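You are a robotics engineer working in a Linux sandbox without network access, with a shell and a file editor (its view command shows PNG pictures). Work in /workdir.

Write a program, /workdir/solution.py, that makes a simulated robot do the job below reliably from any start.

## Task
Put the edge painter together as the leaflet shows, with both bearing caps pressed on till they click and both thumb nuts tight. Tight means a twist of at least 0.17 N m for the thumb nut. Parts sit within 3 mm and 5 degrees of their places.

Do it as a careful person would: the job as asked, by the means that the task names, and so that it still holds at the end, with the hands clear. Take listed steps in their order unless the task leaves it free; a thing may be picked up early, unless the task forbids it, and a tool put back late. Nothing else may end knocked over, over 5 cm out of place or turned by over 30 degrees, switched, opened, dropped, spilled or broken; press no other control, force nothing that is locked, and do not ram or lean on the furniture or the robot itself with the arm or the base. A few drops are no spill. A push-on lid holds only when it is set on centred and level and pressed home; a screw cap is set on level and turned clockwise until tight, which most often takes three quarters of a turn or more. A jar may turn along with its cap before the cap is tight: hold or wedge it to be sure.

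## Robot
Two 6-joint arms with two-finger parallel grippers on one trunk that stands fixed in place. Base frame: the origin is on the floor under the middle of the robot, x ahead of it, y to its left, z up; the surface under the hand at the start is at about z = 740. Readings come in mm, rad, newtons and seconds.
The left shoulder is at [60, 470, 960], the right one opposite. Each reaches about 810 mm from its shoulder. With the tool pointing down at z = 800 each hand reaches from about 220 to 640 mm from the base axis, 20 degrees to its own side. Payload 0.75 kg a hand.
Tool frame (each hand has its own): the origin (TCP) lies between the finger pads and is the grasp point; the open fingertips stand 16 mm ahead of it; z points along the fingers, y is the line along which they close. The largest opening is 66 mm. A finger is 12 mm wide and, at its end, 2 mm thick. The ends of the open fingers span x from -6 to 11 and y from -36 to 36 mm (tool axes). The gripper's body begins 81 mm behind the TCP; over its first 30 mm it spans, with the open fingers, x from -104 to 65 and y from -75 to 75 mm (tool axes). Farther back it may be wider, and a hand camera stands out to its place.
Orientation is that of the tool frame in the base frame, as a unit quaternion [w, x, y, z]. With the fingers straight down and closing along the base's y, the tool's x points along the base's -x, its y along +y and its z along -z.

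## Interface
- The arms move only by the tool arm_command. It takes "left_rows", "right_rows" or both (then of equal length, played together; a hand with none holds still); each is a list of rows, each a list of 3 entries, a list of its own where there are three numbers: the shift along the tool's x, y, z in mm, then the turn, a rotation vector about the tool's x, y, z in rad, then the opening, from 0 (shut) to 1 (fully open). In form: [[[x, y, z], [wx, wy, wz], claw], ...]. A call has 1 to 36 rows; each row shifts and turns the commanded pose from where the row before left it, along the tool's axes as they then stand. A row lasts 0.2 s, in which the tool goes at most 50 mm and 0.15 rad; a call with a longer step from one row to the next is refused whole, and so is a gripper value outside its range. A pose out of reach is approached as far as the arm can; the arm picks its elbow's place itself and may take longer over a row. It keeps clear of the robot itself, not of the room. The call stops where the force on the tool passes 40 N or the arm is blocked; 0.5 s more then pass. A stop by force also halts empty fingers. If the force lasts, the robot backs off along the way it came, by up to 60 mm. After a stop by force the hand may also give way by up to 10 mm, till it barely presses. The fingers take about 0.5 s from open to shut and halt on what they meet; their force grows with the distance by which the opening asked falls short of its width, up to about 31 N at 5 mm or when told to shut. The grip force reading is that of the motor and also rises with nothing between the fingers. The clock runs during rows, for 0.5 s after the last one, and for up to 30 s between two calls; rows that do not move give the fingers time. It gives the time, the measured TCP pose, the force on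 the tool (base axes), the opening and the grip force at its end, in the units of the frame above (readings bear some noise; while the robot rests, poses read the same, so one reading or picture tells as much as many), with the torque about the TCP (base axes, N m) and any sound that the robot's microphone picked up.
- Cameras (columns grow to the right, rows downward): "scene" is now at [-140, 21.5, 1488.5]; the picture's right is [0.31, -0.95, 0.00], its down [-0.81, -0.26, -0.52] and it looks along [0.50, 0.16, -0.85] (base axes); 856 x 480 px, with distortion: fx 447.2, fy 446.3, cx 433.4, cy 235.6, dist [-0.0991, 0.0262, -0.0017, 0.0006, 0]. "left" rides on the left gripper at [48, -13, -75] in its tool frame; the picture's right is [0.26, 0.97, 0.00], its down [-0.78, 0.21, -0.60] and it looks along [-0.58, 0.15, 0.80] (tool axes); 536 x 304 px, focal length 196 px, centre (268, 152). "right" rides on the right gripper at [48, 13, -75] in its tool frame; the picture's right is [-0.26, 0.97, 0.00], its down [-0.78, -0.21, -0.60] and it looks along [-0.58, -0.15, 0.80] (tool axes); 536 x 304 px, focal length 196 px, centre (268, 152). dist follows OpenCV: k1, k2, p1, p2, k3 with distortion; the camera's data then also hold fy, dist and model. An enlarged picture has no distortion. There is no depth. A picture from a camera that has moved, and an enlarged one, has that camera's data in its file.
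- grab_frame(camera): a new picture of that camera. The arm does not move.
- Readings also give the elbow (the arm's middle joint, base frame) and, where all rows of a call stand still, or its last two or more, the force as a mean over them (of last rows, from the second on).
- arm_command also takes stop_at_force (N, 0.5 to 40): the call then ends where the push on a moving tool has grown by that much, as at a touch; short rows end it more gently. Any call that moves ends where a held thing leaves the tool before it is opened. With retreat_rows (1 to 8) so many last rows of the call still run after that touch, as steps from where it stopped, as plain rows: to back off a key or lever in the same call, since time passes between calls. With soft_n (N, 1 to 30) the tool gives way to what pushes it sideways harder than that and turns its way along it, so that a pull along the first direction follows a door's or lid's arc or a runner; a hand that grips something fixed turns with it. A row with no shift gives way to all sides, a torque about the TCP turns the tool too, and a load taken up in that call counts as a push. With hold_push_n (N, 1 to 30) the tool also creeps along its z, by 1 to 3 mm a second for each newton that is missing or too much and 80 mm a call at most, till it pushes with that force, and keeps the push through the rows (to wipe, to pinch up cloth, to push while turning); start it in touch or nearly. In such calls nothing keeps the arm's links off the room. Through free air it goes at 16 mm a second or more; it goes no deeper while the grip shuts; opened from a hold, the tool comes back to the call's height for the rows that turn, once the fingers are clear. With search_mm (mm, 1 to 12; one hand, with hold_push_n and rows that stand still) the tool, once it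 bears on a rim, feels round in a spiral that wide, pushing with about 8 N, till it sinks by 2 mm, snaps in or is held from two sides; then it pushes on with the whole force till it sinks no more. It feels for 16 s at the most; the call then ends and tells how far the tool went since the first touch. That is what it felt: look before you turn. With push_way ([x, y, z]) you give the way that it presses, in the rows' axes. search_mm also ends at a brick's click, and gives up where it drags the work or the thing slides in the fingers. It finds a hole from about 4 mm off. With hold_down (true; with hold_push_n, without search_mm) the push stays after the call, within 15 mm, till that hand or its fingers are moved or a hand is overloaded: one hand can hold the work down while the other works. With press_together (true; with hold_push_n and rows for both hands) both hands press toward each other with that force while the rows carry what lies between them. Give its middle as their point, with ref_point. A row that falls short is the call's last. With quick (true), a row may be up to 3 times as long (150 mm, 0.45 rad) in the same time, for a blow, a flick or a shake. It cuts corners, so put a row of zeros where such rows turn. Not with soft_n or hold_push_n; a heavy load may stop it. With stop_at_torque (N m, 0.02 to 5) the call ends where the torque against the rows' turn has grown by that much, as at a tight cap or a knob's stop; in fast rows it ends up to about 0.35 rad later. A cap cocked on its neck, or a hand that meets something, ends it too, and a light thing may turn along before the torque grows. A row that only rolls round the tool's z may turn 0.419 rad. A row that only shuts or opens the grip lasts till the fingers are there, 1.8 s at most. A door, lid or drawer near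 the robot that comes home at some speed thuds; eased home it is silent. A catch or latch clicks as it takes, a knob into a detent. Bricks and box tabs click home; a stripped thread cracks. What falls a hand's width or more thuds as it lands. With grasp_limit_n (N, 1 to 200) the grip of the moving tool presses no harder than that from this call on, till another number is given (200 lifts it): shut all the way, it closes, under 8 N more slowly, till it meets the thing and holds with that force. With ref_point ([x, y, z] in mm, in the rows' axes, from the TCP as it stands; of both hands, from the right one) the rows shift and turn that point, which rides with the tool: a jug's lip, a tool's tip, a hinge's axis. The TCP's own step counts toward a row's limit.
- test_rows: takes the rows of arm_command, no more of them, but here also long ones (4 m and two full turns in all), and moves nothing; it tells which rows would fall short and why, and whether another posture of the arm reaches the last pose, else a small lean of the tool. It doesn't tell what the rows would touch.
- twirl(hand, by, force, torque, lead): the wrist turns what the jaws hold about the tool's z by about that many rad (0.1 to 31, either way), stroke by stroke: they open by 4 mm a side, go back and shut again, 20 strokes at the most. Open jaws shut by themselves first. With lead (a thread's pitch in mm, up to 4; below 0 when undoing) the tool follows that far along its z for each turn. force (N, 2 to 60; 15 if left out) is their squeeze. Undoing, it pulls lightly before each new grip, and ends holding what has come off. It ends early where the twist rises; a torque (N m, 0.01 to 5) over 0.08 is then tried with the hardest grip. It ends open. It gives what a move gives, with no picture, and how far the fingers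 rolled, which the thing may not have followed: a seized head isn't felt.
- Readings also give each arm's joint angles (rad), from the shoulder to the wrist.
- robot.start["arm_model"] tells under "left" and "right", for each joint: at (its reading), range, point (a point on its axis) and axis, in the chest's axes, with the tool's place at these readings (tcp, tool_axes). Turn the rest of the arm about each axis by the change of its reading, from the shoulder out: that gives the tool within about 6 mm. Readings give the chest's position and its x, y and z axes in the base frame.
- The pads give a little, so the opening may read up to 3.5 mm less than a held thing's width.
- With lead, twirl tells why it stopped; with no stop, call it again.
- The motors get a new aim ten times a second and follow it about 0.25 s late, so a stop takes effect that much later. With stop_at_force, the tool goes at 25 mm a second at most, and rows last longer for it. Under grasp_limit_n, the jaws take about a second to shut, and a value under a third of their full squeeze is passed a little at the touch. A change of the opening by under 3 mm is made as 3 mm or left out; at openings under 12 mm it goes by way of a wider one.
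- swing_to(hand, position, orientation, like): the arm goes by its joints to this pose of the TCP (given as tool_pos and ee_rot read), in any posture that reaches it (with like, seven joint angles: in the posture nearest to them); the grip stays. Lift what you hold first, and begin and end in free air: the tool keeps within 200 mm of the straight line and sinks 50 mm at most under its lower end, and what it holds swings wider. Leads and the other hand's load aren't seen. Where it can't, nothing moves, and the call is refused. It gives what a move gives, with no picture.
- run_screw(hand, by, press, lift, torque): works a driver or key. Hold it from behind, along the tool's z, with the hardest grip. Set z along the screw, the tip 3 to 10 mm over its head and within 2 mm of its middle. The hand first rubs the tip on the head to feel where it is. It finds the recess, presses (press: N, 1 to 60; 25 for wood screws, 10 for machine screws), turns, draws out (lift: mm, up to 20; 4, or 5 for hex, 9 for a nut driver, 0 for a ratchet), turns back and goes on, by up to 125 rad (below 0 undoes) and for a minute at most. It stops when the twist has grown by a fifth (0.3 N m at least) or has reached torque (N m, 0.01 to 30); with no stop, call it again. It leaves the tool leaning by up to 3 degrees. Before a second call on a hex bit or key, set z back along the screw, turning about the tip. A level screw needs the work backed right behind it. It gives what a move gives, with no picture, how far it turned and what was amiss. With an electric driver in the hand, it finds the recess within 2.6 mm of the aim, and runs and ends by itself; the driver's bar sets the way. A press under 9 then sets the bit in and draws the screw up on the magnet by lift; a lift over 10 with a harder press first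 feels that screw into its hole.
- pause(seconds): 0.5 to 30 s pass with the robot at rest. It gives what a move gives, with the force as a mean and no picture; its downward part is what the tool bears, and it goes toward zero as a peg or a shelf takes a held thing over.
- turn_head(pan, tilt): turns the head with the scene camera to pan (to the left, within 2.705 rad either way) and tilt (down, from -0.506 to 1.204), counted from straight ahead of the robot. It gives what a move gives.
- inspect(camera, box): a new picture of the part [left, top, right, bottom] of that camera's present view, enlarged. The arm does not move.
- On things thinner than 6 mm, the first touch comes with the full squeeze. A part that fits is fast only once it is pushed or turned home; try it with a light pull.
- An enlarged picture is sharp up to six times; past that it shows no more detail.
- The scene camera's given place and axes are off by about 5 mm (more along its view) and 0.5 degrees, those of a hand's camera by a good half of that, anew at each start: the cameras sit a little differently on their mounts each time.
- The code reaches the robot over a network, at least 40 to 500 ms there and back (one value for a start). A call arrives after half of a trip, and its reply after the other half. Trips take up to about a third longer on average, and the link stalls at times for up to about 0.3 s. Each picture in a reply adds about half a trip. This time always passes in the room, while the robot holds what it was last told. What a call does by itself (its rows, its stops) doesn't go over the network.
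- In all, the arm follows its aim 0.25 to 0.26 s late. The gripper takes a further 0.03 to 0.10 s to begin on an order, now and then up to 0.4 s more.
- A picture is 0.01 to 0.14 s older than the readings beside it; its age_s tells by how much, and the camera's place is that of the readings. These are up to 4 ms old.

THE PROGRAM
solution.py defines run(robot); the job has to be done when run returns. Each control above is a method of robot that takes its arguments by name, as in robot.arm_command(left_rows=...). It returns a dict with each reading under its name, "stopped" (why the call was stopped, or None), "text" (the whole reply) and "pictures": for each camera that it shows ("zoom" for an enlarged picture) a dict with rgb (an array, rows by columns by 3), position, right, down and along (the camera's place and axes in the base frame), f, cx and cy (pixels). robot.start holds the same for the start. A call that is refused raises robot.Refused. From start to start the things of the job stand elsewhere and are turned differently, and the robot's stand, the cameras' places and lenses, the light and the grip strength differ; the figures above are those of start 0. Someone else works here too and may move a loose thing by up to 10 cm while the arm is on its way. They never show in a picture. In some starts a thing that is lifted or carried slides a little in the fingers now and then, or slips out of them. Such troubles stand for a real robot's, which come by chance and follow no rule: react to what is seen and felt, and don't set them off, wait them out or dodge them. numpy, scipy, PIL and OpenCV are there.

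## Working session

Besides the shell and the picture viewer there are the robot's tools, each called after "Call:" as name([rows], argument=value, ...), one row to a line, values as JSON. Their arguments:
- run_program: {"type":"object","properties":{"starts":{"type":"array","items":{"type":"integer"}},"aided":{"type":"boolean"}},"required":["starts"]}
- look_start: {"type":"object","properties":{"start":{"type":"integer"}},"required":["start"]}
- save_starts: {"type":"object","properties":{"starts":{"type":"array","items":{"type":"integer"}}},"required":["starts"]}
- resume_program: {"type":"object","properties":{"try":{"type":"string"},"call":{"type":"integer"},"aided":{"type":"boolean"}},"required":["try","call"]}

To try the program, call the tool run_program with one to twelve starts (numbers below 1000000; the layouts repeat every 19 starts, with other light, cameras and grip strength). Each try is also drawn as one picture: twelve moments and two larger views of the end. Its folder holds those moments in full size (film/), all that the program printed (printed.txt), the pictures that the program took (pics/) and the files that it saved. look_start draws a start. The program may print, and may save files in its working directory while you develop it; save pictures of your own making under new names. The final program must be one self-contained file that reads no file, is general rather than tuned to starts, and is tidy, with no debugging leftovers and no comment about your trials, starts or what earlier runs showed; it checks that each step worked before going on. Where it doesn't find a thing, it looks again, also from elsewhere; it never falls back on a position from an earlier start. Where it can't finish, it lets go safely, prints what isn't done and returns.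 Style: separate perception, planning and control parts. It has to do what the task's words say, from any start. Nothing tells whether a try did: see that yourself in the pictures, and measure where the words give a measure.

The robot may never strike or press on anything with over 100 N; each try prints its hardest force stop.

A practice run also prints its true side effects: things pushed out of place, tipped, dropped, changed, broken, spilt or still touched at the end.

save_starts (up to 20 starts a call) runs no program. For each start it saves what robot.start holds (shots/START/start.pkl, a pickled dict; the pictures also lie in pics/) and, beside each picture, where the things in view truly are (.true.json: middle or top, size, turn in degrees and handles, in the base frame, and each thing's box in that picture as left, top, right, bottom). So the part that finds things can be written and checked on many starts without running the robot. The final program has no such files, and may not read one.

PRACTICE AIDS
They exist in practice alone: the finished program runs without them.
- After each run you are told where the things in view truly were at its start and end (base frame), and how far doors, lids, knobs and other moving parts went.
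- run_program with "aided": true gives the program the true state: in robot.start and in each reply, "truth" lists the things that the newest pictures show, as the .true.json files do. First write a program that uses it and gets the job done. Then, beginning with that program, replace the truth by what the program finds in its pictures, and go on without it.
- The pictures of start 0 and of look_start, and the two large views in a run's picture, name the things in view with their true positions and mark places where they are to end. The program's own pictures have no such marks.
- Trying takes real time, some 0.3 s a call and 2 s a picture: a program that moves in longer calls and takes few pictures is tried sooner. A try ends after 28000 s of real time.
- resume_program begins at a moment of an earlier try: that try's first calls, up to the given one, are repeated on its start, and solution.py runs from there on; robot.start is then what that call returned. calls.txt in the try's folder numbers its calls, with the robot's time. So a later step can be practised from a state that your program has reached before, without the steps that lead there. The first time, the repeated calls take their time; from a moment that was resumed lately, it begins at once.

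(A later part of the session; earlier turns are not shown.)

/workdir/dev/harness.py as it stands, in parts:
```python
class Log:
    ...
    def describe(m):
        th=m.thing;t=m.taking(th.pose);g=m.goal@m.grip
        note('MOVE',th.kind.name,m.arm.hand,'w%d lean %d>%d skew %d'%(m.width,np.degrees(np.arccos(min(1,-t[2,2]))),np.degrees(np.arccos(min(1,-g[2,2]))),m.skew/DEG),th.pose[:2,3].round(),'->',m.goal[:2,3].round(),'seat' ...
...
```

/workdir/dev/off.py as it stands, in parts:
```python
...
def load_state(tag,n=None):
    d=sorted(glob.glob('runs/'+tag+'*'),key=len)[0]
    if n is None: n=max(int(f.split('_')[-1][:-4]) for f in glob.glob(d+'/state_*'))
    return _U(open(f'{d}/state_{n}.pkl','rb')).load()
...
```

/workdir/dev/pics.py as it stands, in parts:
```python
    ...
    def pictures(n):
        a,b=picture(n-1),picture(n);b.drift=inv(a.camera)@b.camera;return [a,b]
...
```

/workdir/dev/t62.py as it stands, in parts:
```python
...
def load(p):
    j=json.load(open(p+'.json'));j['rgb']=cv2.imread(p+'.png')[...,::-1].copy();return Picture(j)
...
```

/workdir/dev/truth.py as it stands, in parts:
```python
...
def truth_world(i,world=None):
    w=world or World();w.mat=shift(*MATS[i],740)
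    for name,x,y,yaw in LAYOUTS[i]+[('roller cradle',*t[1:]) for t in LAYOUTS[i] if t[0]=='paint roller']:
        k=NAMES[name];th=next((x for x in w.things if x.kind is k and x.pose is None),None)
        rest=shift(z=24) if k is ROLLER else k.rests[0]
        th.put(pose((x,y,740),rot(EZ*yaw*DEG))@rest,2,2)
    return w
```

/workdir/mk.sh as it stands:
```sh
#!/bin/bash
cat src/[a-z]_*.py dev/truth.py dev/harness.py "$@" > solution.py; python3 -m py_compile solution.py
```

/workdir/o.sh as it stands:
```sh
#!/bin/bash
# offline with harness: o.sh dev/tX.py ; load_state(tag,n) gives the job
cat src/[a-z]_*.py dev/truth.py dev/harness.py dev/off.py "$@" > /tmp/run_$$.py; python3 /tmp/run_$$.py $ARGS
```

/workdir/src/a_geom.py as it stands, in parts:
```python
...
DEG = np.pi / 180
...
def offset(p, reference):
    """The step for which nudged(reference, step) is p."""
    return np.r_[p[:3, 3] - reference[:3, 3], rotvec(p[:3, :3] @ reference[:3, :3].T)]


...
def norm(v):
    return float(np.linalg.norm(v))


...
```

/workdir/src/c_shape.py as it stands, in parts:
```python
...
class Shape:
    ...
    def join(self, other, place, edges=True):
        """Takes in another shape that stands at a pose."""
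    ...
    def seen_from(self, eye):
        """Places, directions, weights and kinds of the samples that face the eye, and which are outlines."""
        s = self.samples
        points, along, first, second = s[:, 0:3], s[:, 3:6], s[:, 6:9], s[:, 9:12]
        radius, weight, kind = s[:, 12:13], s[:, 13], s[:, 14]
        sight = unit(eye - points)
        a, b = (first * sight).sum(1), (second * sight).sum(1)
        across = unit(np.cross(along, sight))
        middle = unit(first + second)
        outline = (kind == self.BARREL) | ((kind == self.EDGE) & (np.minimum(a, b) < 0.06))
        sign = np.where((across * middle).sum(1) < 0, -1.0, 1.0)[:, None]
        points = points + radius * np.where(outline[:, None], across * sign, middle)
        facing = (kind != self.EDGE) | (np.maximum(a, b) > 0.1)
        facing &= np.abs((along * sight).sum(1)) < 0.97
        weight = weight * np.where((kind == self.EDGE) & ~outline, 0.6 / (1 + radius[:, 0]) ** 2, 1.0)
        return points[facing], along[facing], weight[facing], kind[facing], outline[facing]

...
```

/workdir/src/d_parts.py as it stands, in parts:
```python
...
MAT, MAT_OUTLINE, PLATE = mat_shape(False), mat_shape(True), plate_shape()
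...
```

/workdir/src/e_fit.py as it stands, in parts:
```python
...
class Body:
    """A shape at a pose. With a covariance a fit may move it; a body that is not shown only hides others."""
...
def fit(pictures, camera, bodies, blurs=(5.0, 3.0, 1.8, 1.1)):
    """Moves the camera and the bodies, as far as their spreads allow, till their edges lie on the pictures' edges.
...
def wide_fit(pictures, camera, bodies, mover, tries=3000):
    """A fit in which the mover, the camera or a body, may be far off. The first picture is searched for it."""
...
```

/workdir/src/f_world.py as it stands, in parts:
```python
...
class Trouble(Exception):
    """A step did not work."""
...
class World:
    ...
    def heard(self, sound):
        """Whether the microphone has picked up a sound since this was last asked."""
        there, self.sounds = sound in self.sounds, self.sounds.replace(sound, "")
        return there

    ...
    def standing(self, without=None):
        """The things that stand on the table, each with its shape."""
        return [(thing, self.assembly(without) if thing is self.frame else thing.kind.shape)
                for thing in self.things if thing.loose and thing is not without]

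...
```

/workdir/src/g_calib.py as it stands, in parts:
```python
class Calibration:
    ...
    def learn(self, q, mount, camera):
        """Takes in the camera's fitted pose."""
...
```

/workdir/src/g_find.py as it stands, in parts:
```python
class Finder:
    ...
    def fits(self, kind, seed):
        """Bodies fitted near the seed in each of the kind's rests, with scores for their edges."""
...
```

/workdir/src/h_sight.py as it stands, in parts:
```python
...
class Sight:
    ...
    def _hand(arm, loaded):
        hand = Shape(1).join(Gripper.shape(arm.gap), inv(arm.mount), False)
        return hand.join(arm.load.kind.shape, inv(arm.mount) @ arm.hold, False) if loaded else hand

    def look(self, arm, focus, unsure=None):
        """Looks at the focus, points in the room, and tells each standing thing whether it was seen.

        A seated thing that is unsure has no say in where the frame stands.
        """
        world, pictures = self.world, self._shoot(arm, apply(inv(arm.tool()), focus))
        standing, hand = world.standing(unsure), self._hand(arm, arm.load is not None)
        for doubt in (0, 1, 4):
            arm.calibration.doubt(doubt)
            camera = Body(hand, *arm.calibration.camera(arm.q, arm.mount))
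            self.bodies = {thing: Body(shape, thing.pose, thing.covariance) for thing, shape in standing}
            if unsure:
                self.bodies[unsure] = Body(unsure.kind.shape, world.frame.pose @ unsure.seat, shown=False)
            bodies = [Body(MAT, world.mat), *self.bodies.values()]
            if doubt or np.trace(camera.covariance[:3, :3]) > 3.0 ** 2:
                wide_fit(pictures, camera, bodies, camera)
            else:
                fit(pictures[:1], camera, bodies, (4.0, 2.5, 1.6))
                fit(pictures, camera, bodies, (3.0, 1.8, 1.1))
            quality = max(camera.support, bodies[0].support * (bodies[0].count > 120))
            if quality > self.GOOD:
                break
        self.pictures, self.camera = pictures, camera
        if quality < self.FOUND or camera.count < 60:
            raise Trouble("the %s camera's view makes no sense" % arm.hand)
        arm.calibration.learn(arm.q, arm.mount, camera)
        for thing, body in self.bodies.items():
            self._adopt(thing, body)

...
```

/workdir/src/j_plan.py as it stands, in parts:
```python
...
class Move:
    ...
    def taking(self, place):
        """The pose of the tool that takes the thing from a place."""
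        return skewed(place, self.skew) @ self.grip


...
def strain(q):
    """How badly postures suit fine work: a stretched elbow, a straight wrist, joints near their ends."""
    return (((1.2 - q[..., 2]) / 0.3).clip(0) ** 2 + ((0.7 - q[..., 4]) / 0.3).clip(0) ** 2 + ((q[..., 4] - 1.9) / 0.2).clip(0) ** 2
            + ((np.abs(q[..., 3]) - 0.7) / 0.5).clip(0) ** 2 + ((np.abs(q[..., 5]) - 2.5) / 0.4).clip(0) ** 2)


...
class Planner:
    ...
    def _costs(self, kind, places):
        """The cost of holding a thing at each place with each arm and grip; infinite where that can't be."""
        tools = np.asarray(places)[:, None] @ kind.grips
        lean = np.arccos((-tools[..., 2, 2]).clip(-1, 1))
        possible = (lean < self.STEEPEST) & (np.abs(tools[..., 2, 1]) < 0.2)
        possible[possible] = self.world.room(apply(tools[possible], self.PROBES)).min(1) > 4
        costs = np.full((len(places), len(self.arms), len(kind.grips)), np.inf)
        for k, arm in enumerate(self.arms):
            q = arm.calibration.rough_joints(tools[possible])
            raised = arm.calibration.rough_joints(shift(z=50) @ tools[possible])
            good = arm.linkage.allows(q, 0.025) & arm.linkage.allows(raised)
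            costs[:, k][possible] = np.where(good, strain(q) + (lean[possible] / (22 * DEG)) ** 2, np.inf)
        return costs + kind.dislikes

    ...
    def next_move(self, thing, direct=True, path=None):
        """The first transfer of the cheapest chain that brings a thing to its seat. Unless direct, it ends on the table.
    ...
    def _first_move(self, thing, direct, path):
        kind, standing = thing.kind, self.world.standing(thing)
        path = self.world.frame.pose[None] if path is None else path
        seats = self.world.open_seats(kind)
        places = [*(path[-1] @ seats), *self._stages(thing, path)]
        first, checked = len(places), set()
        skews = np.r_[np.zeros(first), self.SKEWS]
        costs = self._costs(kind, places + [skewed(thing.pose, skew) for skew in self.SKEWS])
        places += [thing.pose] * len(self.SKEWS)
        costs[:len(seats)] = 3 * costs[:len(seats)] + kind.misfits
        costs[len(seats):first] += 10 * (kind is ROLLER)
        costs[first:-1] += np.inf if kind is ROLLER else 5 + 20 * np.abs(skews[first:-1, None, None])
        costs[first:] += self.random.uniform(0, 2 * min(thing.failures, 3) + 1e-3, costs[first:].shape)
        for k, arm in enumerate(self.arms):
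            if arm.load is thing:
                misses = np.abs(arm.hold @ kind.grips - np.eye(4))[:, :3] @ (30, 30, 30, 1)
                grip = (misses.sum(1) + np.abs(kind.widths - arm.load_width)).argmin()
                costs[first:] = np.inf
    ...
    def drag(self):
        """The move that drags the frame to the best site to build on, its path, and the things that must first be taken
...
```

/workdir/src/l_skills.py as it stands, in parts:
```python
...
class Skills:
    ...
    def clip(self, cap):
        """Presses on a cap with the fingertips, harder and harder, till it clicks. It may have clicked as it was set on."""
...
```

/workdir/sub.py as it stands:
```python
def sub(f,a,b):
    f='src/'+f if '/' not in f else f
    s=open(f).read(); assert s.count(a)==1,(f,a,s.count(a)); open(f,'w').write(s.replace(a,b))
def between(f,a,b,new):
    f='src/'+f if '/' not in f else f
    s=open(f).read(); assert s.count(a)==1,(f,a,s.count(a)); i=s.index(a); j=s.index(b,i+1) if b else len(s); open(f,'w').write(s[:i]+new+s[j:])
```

```bash
cd /workdir; python3 - <<'EOF'
from sub import *
sub('c_shape.py','''        facing = (kind != self.EDGE) | (np.maximum(a, b) > 0.1)
''','''        facing = (kind == self.BARREL) | (np.maximum(a, b) > np.where(kind == self.LINE, 0.17, 0.1))
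''')
between('h_sight.py','''        standing, hand = world.standing(unsure)''','''        arm.calibration.learn(''','''        standing, hand, fits = world.standing(unsure), self._hand(arm, arm.load is not None), []
        for doubt in (0, 1, 4):
            arm.calibration.doubt(doubt)
            camera = Body(hand, *arm.calibration.camera(arm.q, arm.mount))
            things = {thing: Body(shape, thing.pose, thing.covariance) for thing, shape in standing}
            if unsure:
                things[unsure] = Body(unsure.kind.shape, world.frame.pose @ unsure.seat, shown=False)
            bodies = [Body(MAT, world.mat), *things.values()]
            if doubt or np.trace(camera.covariance[:3, :3]) > 3.0 ** 2:
                wide_fit(pictures, camera, bodies, camera)
            else:
                fit(pictures[:1], camera, bodies, (4.0, 2.5, 1.6))
                fit(pictures, camera, bodies, (3.0, 1.8, 1.1))
            leap = norm(offset(camera.pose, camera.prior)[:3]) * (doubt > 0 and arm.calibrated)
            fits.append((max(camera.support, bodies[0].support * (bodies[0].count > 120)) - 0.008 * leap, camera, things))
            if fits[-1][0] > self.GOOD:
                break
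        quality, camera, self.bodies = max(fits, key=lambda option: option[0])
        self.pictures, self.camera = pictures, camera
        if quality < self.FOUND or camera.count < 60:
            raise Trouble("the %s camera's view makes no sense" % arm.hand)
''')
sub('j_plan.py','''            costs[:, k][possible] = np.where(good, strain(q) + (lean[possible] / (22 * DEG)) ** 2, np.inf)
''','''            glance = ((0.38 + tools[possible][:, 2, :3] @ arm.mount[:3, 2]) / 0.1).clip(0) ** 2
            costs[:, k][possible] = np.where(good, strain(q) + (lean[possible] / (22 * DEG)) ** 2 + glance, np.inf)
''')
sub('j_plan.py','''        """The cost of holding a thing at each place with each arm and grip; infinite where that can't be."""
''','''        """The cost of holding a thing at each place with each arm and grip; infinite where that can't be.

        The arm should be at ease, the hand upright, and its camera should not just glance along the table.
        """
''')
EOF
grep -n "kind=Shape.LINE\|BARREL" src/*.py | head; grep -n "def edge" -A12 src/c_shape.py
cat > dev/t74.py <<'EOF'
job=load_state('037_start60',323);p=job.planner
for i in range(19):
    w=truth_world(i);p.world=w
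    for a in p.arms: a.world=w
    m,path,way=p.drag();out=[]
    if m is not None:
        for t in way: t.pose=p.next_move(t,False,path).goal
        w.frame.pose=m.goal
    for th in [w.trough,w.wiper,w.roller,*w.caps,w.deck,*w.nuts]:
        s=[]
        for _ in range(6):
            m=p.next_move(th);v=[int(np.degrees(np.arccos(-(t@m.arm.mount)[2,2]))) for t in (m.taking(th.pose),m.goal@m.grip)]
            s.append(describe(m).split(' q')[0].split()[1]+('(%d,%d)'%tuple(v) if max(v)>60 else ''))
            th.pose=m.goal
            if m.seat is not None: th.seat=m.seat;break
        th.done=True;out.append(th.kind.name.split()[-1][:3]+' '+' '.join(s))
    print(i,' | '.join(out))
EOF
./o.sh dev/t74.py
```

```text
src/c_shape.py:10:    EDGE, BARREL, LINE = 0, 1, 2
src/c_shape.py:98:                self.edge(start, end, 0, 0, side * radius, weights[1], self.BARREL, 0.5 + rounding)
src/c_shape.py:112:        outline = (kind == self.BARREL) | ((kind == self.EDGE) & (np.minimum(a, b) < 0.06))
src/c_shape.py:115:        facing = (kind == self.BARREL) | (np.maximum(a, b) > np.where(kind == self.LINE, 0.17, 0.1))
src/d_parts.py:103:            shape.edge((x, low + 14, 0), (x, high - 14, 0), EZ, EZ, kind=Shape.LINE)
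src/d_parts.py:105:            shape.edge((-186, y, 0), (160, y, 0), EZ, EZ, kind=Shape.LINE)
src/d_parts.py:144:            shape.edge(a, b, 0, 0, 0, weight, Shape.BARREL)
25:    def edge(self, a, b, first, second, radius=0.0, weight=1.0, kind=EDGE, trim=0.6):
26-        a, b = np.asarray(a, float), np.asarray(b, float)
27-        length = norm(b - a)
28-        count = max(1, round((length - 2 * trim) / self.spacing))
29-        along = (b - a) / length
30-        places = trim + (np.arange(count) + 0.5) / count * (length - 2 * trim)
31-        inward = radius * (np.asarray(first) + second) / (1 + np.dot(first, second)) if kind == self.EDGE else 0
32-        self._add(a - inward + places[:, None] * along, along, first, second, radius, weight, kind)
33-
34-    def ring(self, centre, axis, radius, hole=False, weight=1.0, rounding=0.0):
35-        """The rim of a round face that looks along axis, or of a hole in such a face."""
36-        count = max(10, round(2 * np.pi * radius / self.spacing))
37-        u = unit(np.cross(axis, EX if abs(axis[0]) < 0.9 else EY))
0 tro 0>0 | wip 0>0 | rol 0>0 | cap 0>0 44>45(80,12) | cap 14>14 37>52(72,19) | dec 0>0 7>7 | nut 22>22 | nut 7>7 0>0
1 tro 0>0 | wip 30>30 0>0 | rol 0>0 | cap 0>0 44>45(80,12) | cap 0>0 44>45(80,12) | dec 0>0 7>7 | nut 0>0 | nut 15>15 0>0
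2 tro 45>45(80,80) 0>0 | wip 7>7 | rol 0>0 | cap 37>37(73,73) 44>45(80,12) | cap 14>14 44>45(80,12) | dec 22>22 | nut 7>7 | nut 0>0 14>15
3 tro 0>0 | wip 7>7 | rol 0>0 | cap 0>0 37>52(72,19) | cap 37>52(72,19) | dec 30>30(65,65) | nut 15>14 | nut 7>7
4 tro 0>0 | wip 0>0 | rol 7>0 | cap 30>30(65,65) 44>45(80,12) | cap 52>37(87,8) 0>0 | dec 0>0 | nut 0>0 | nut 7>7 0>0
5 tro 7>7 | wip 7>7 | rol 0>0 | cap 15>14 44>45(80,12) | cap 22>22 44>45(80,12) | dec 0>0 | nut 0>0 | nut 7>7
6 tro 22>22 | wip 0>0 | rol 0>0 | cap 22>22 52>37(87,8) 0>0 | cap 37>37 37>52(8,87) 0>0 | dec 0>0 | nut 0>0 | nut 22>22
7 tro 0>0 | wip 0>0 | rol 0>0 | cap 22>22 37>52(72,19) | cap 7>7 44>45(80,12) | dec 0>0 | nut 0>0 | nut 14>14
8 tro 22>22 7>7 | wip 0>0 | rol 0>0 | cap 0>0 52>37(87,8) 0>0 | cap 0>0 37>52(8,87) 7>7 | dec 15>15 | nut 22>22 | nut 14>14 0>0
9 tro 37>37(73,73) 0>0 | wip 30>30 14>15 | rol 7>0 | cap 37>52(8,87) 14>15 | cap 52>37(87,8) 14>15 | dec 30>30(65,65) | nut 0>0 | nut 7>7
10 tro 0>0 | wip 15>15 | rol 0>0 | cap 0>0 52>37(87,8) 0>0 | cap 7>7 52>37(87,8) 0>0 | dec 0>0 15>15 | nut 22>22 | nut 7>7
11 tro 0>0 | wip 29>29 0>0 | rol 0>0 | cap 37>52(73,19) | cap 0>0 44>45(80,12) | dec 15>15 | nut 0>0 0>0 | nut 0>0 7>7
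12 tro 7>7 | wip 0>0 | rol 0>0 | cap 14>14 44>45(80,12) | cap 37>52(8,87) 7>7 | dec 22>22 | nut 22>22 | nut 15>15
13 tro 0>0 | wip 0>0 | rol 0>0 | cap 0>0 44>45(80,12) | cap 0>0 37>52(8,87) 7>7 | dec 15>15 | nut 0>0 | nut 22>22
14 tro 7>7 | wip 22>22 | rol 0>7 | cap 52>37(87,8) 0>0 | cap 0>0 37>52(8,87) 0>0 | dec 0>0 | nut 0>0 | nut 0>0
15 tro 14>15 | wip 0>0 | rol 0>0 | cap 37>37 52>37(87,8) | cap 37>52(8,87) 0>0 | dec 7>7 | nut 0>0 | nut 22>22
16 tro 0>0 | wip 0>0 | rol 0>0 | cap 7>7 44>45(80,12) | cap 0>0 52>37(87,8) 0>0 | dec 14>14 22>22 | nut 7>7 | nut 15>15
17 tro 0>0 | wip 0>0 | rol 0>0 | cap 37>52(8,87) 0>0 | cap 22>22 37>52(8,87) 0>0 | dec 15>15 | nut 0>0 | nut 7>7
18 tro 22>22 14>15 | wip 7>7 | rol 0>22 | cap 7>7 44>45(80,12) | cap 37>52(8,87) 14>15 | dec 0>0 | nut 7>7 | nut 0>0
```

```bash
cd /workdir; python3 - <<'EOF'
from sub import *
sub('j_plan.py','''            glance = ((0.38 + tools[possible][:, 2, :3] @ arm.mount[:3, 2]) / 0.1).clip(0) ** 2
            costs[:, k][possible] = np.where(good, strain(q) + (lean[possible] / (22 * DEG)) ** 2 + glance, np.inf)
''','''            costs[:, k][possible] = np.where(good, strain(q) + (lean[possible] / (22 * DEG)) ** 2, np.inf)
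''')
sub('j_plan.py','''        """The cost of holding a thing at each place with each arm and grip; infinite where that can't be.

        The arm should be at ease, the hand upright, and its camera should not just glance along the table.
        """
''','''        """The cost of holding a thing at each place with each arm and grip; infinite where that can't be."""
''')
sub('j_plan.py','costs[:len(seats)] = 3 * costs[:len(seats)] + kind.misfits','costs[:len(seats)] = costs[:len(seats)] * (3 + costs[:len(seats)]) + kind.misfits')
EOF
./o.sh dev/t74.py | sed 's/([0-9,]*)//g'
```

```text
0 tro 0>0 | wip 0>0 | rol 0>0 | cap 0>0 37>52 0>0 | cap 14>14 52>37 0>0 | dec 0>0 7>7 | nut 22>22 | nut 0>0 0>0
1 tro 0>0 | wip 30>30 0>0 | rol 0>0 | cap 0>0 37>52 0>0 | cap 0>0 37>52 0>0 | dec 0>0 7>7 | nut 0>0 | nut 15>15 0>0
2 tro 45>45 0>0 | wip 7>7 | rol 0>0 | cap 37>37 37>52 14>15 | cap 14>14 52>37 7>7 | dec 22>22 | nut 7>7 | nut 0>0 7>7
3 tro 0>0 | wip 7>7 | rol 0>0 | cap 0>0 52>37 0>0 | cap 0>0 52>37 0>0 | dec 30>30 | nut 15>14 | nut 7>7
4 tro 0>0 | wip 0>0 | rol 7>0 | cap 30>30 37>52 0>0 | cap 52>37 0>0 | dec 0>0 | nut 0>0 | nut 7>7 0>0
5 tro 7>7 | wip 7>7 | rol 0>0 | cap 15>14 52>37 0>0 | cap 14>14 37>52 0>0 | dec 0>0 | nut 0>0 | nut 7>7
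6 tro 22>22 | wip 0>0 | rol 0>0 | cap 22>22 52>37 0>0 | cap 37>37 37>52 0>0 | dec 0>0 | nut 0>0 | nut 22>22
7 tro 0>0 | wip 0>0 | rol 0>0 | cap 22>22 37>52 0>0 | cap 52>37 7>7 | dec 0>0 | nut 0>0 | nut 14>14
8 tro 22>22 7>7 | wip 0>0 | rol 0>0 | cap 0>0 52>37 0>0 | cap 0>0 52>37 7>7 | dec 14>14 | nut 22>22 | nut 14>14 7>7
9 tro 37>37 22>22 | wip 30>30 14>15 | rol 7>0 | cap 37>52 14>15 | cap 52>37 7>7 | dec 30>30 | nut 0>0 | nut 7>7
10 tro 0>0 | wip 15>15 | rol 0>0 | cap 0>0 52>37 0>0 | cap 7>7 52>37 7>7 | dec 0>0 15>15 | nut 0>0 0>0 | nut 7>7
11 tro 0>0 | wip 29>29 0>0 | rol 0>0 | cap 37>52 0>0 | cap 0>0 37>52 0>0 | dec 15>15 | nut 0>0 0>0 | nut 0>0 7>7
12 tro 7>7 | wip 0>0 | rol 0>0 | cap 14>14 37>52 0>0 | cap 37>52 7>7 | dec 22>22 | nut 0>0 0>0 | nut 15>15
13 tro 0>0 | wip 0>0 | rol 0>0 | cap 0>0 52>37 7>7 | cap 0>0 52>37 0>0 | dec 15>15 | nut 0>0 | nut 0>0 7>7
14 tro 7>7 | wip 14>14 | rol 0>7 | cap 52>37 0>0 | cap 7>7 37>52 7>7 | dec 0>0 | nut 0>0 | nut 0>0
15 tro 14>15 | wip 0>0 | rol 0>0 | cap 37>37 37>52 0>0 | cap 37>52 7>7 | dec 7>7 | nut 0>0 | nut 22>22
16 tro 0>0 | wip 0>0 | rol 0>0 | cap 0>0 52>37 0>0 | cap 0>0 52>37 0>0 | dec 14>14 22>22 | nut 7>7 | nut 15>15
17 tro 0>0 | wip 0>0 | rol 0>0 | cap 37>52 0>0 | cap 22>22 37>52 0>0 | dec 15>15 | nut 0>0 | nut 7>7
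18 tro 22>22 14>15 | wip 7>7 | rol 0>22 | cap 37>52 15>15 | cap 0>0 52>37 7>7 | dec 0>0 | nut 7>7 | nut 0>0
```

```bash
cd /workdir; cat > chk.py <<'EOF'
import sys,glob,pickle,numpy as np,re
SEAT={'paint trough':[(0,0,763)],'paint wiper':[(26.5,0,775),(-26.5,0,775)],'paint roller':[(0,0,779)],'guide deck':[(0,0,798)],'bearing cap':[(0,23.5,792),(0,-23.5,792)],'thumb nut':[(62,28,800),(-62,-28,800)]}
for d in sorted(glob.glob('runs/%s_start*'%sys.argv[1]),key=lambda s:int(s.split('start')[1])):
    log=pickle.load(open(d+'/log.pkl','rb'));last={};heard=[]
    for n,name,k,r in log:
        if r.get('heard'): heard.append(r['heard'])
        T=r.get('truth') or [];f=[t for t in T if t['name']=='edge painter frame']
        if not f: continue
        f=f[0];a=np.radians(f['yaw']);R=np.array([[np.cos(a),np.sin(a)],[-np.sin(a),np.cos(a)]])
        for t in T:
            if t['name'] in SEAT:
                p=np.r_[R@(np.array(t['centre'][:2])-f['centre'][:2]),t['centre'][2]]
                e=[np.linalg.norm(p-s) for s in SEAT[t['name']]];k=int(np.argmin(e))
                turn=abs((t['yaw']-f['yaw']+90)%180-90) if t['name']!='thumb nut' else 0
                if e[k]<15: last[t['name'],k if len(e)>1 and 'wiper' not in t['name'] else 0]=(e[k],turn,t['tilt'] if 'roller' not in t['name'] else 0)
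    w=np.max(list(last.values()),0) if last else None
    notes=open(d+'/notes.txt').read()
    print(d[5:],'parts',len(last),'worst mm %.1f turn %d tilt %d'%tuple(w),'| heard',{h:heard.count(h) for h in set(heard)},'| firmed',re.findall(r'firmed (\w)',notes),'| troubles',notes.count('TROUBLE'))
EOF
python3 chk.py 040; ./mk.sh
```

```text
040_start75 parts 8 worst mm 1.3 turn 1 tilt 0 | heard {'snap': 2} | firmed ['T', 'T'] | troubles 2
040_start76 parts 8 worst mm 1.0 turn 1 tilt 0 | heard {'snap': 2} | firmed ['T', 'T'] | troubles 1
040_start77 parts 8 worst mm 1.2 turn 1 tilt 0 | heard {'snap': 2} | firmed ['F', 'F', 'F', 'F'] | troubles 1
040_start78 parts 8 worst mm 1.4 turn 0 tilt 0 | heard {'snap': 2} | firmed ['T', 'T'] | troubles 5
040_start79 parts 8 worst mm 1.0 turn 1 tilt 0 | heard {'snap': 2} | firmed ['T', 'T'] | troubles 0
040_start80 parts 8 worst mm 1.5 turn 1 tilt 0 | heard {'snap': 2} | firmed ['T', 'T'] | troubles 1
040_start81 parts 8 worst mm 1.4 turn 1 tilt 0 | heard {'snap': 2} | firmed ['T', 'T'] | troubles 1
040_start82 parts 8 worst mm 1.4 turn 1 tilt 0 | heard {'snap': 2} | firmed ['T', 'T'] | troubles 0
040_start83 parts 8 worst mm 1.2 turn 0 tilt 0 | heard {'snap': 2} | firmed ['T', 'T'] | troubles 0
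040_start84 parts 8 worst mm 1.0 turn 1 tilt 0 | heard {'snap': 2} | firmed ['T', 'T'] | troubles 5
040_start85 parts 8 worst mm 1.0 turn 1 tilt 0 | heard {'snap': 2} | firmed ['T', 'T'] | troubles 3
040_start86 parts 8 worst mm 1.1 turn 1 tilt 0 | heard {'snap': 2} | firmed ['T', 'T'] | troubles 2
```

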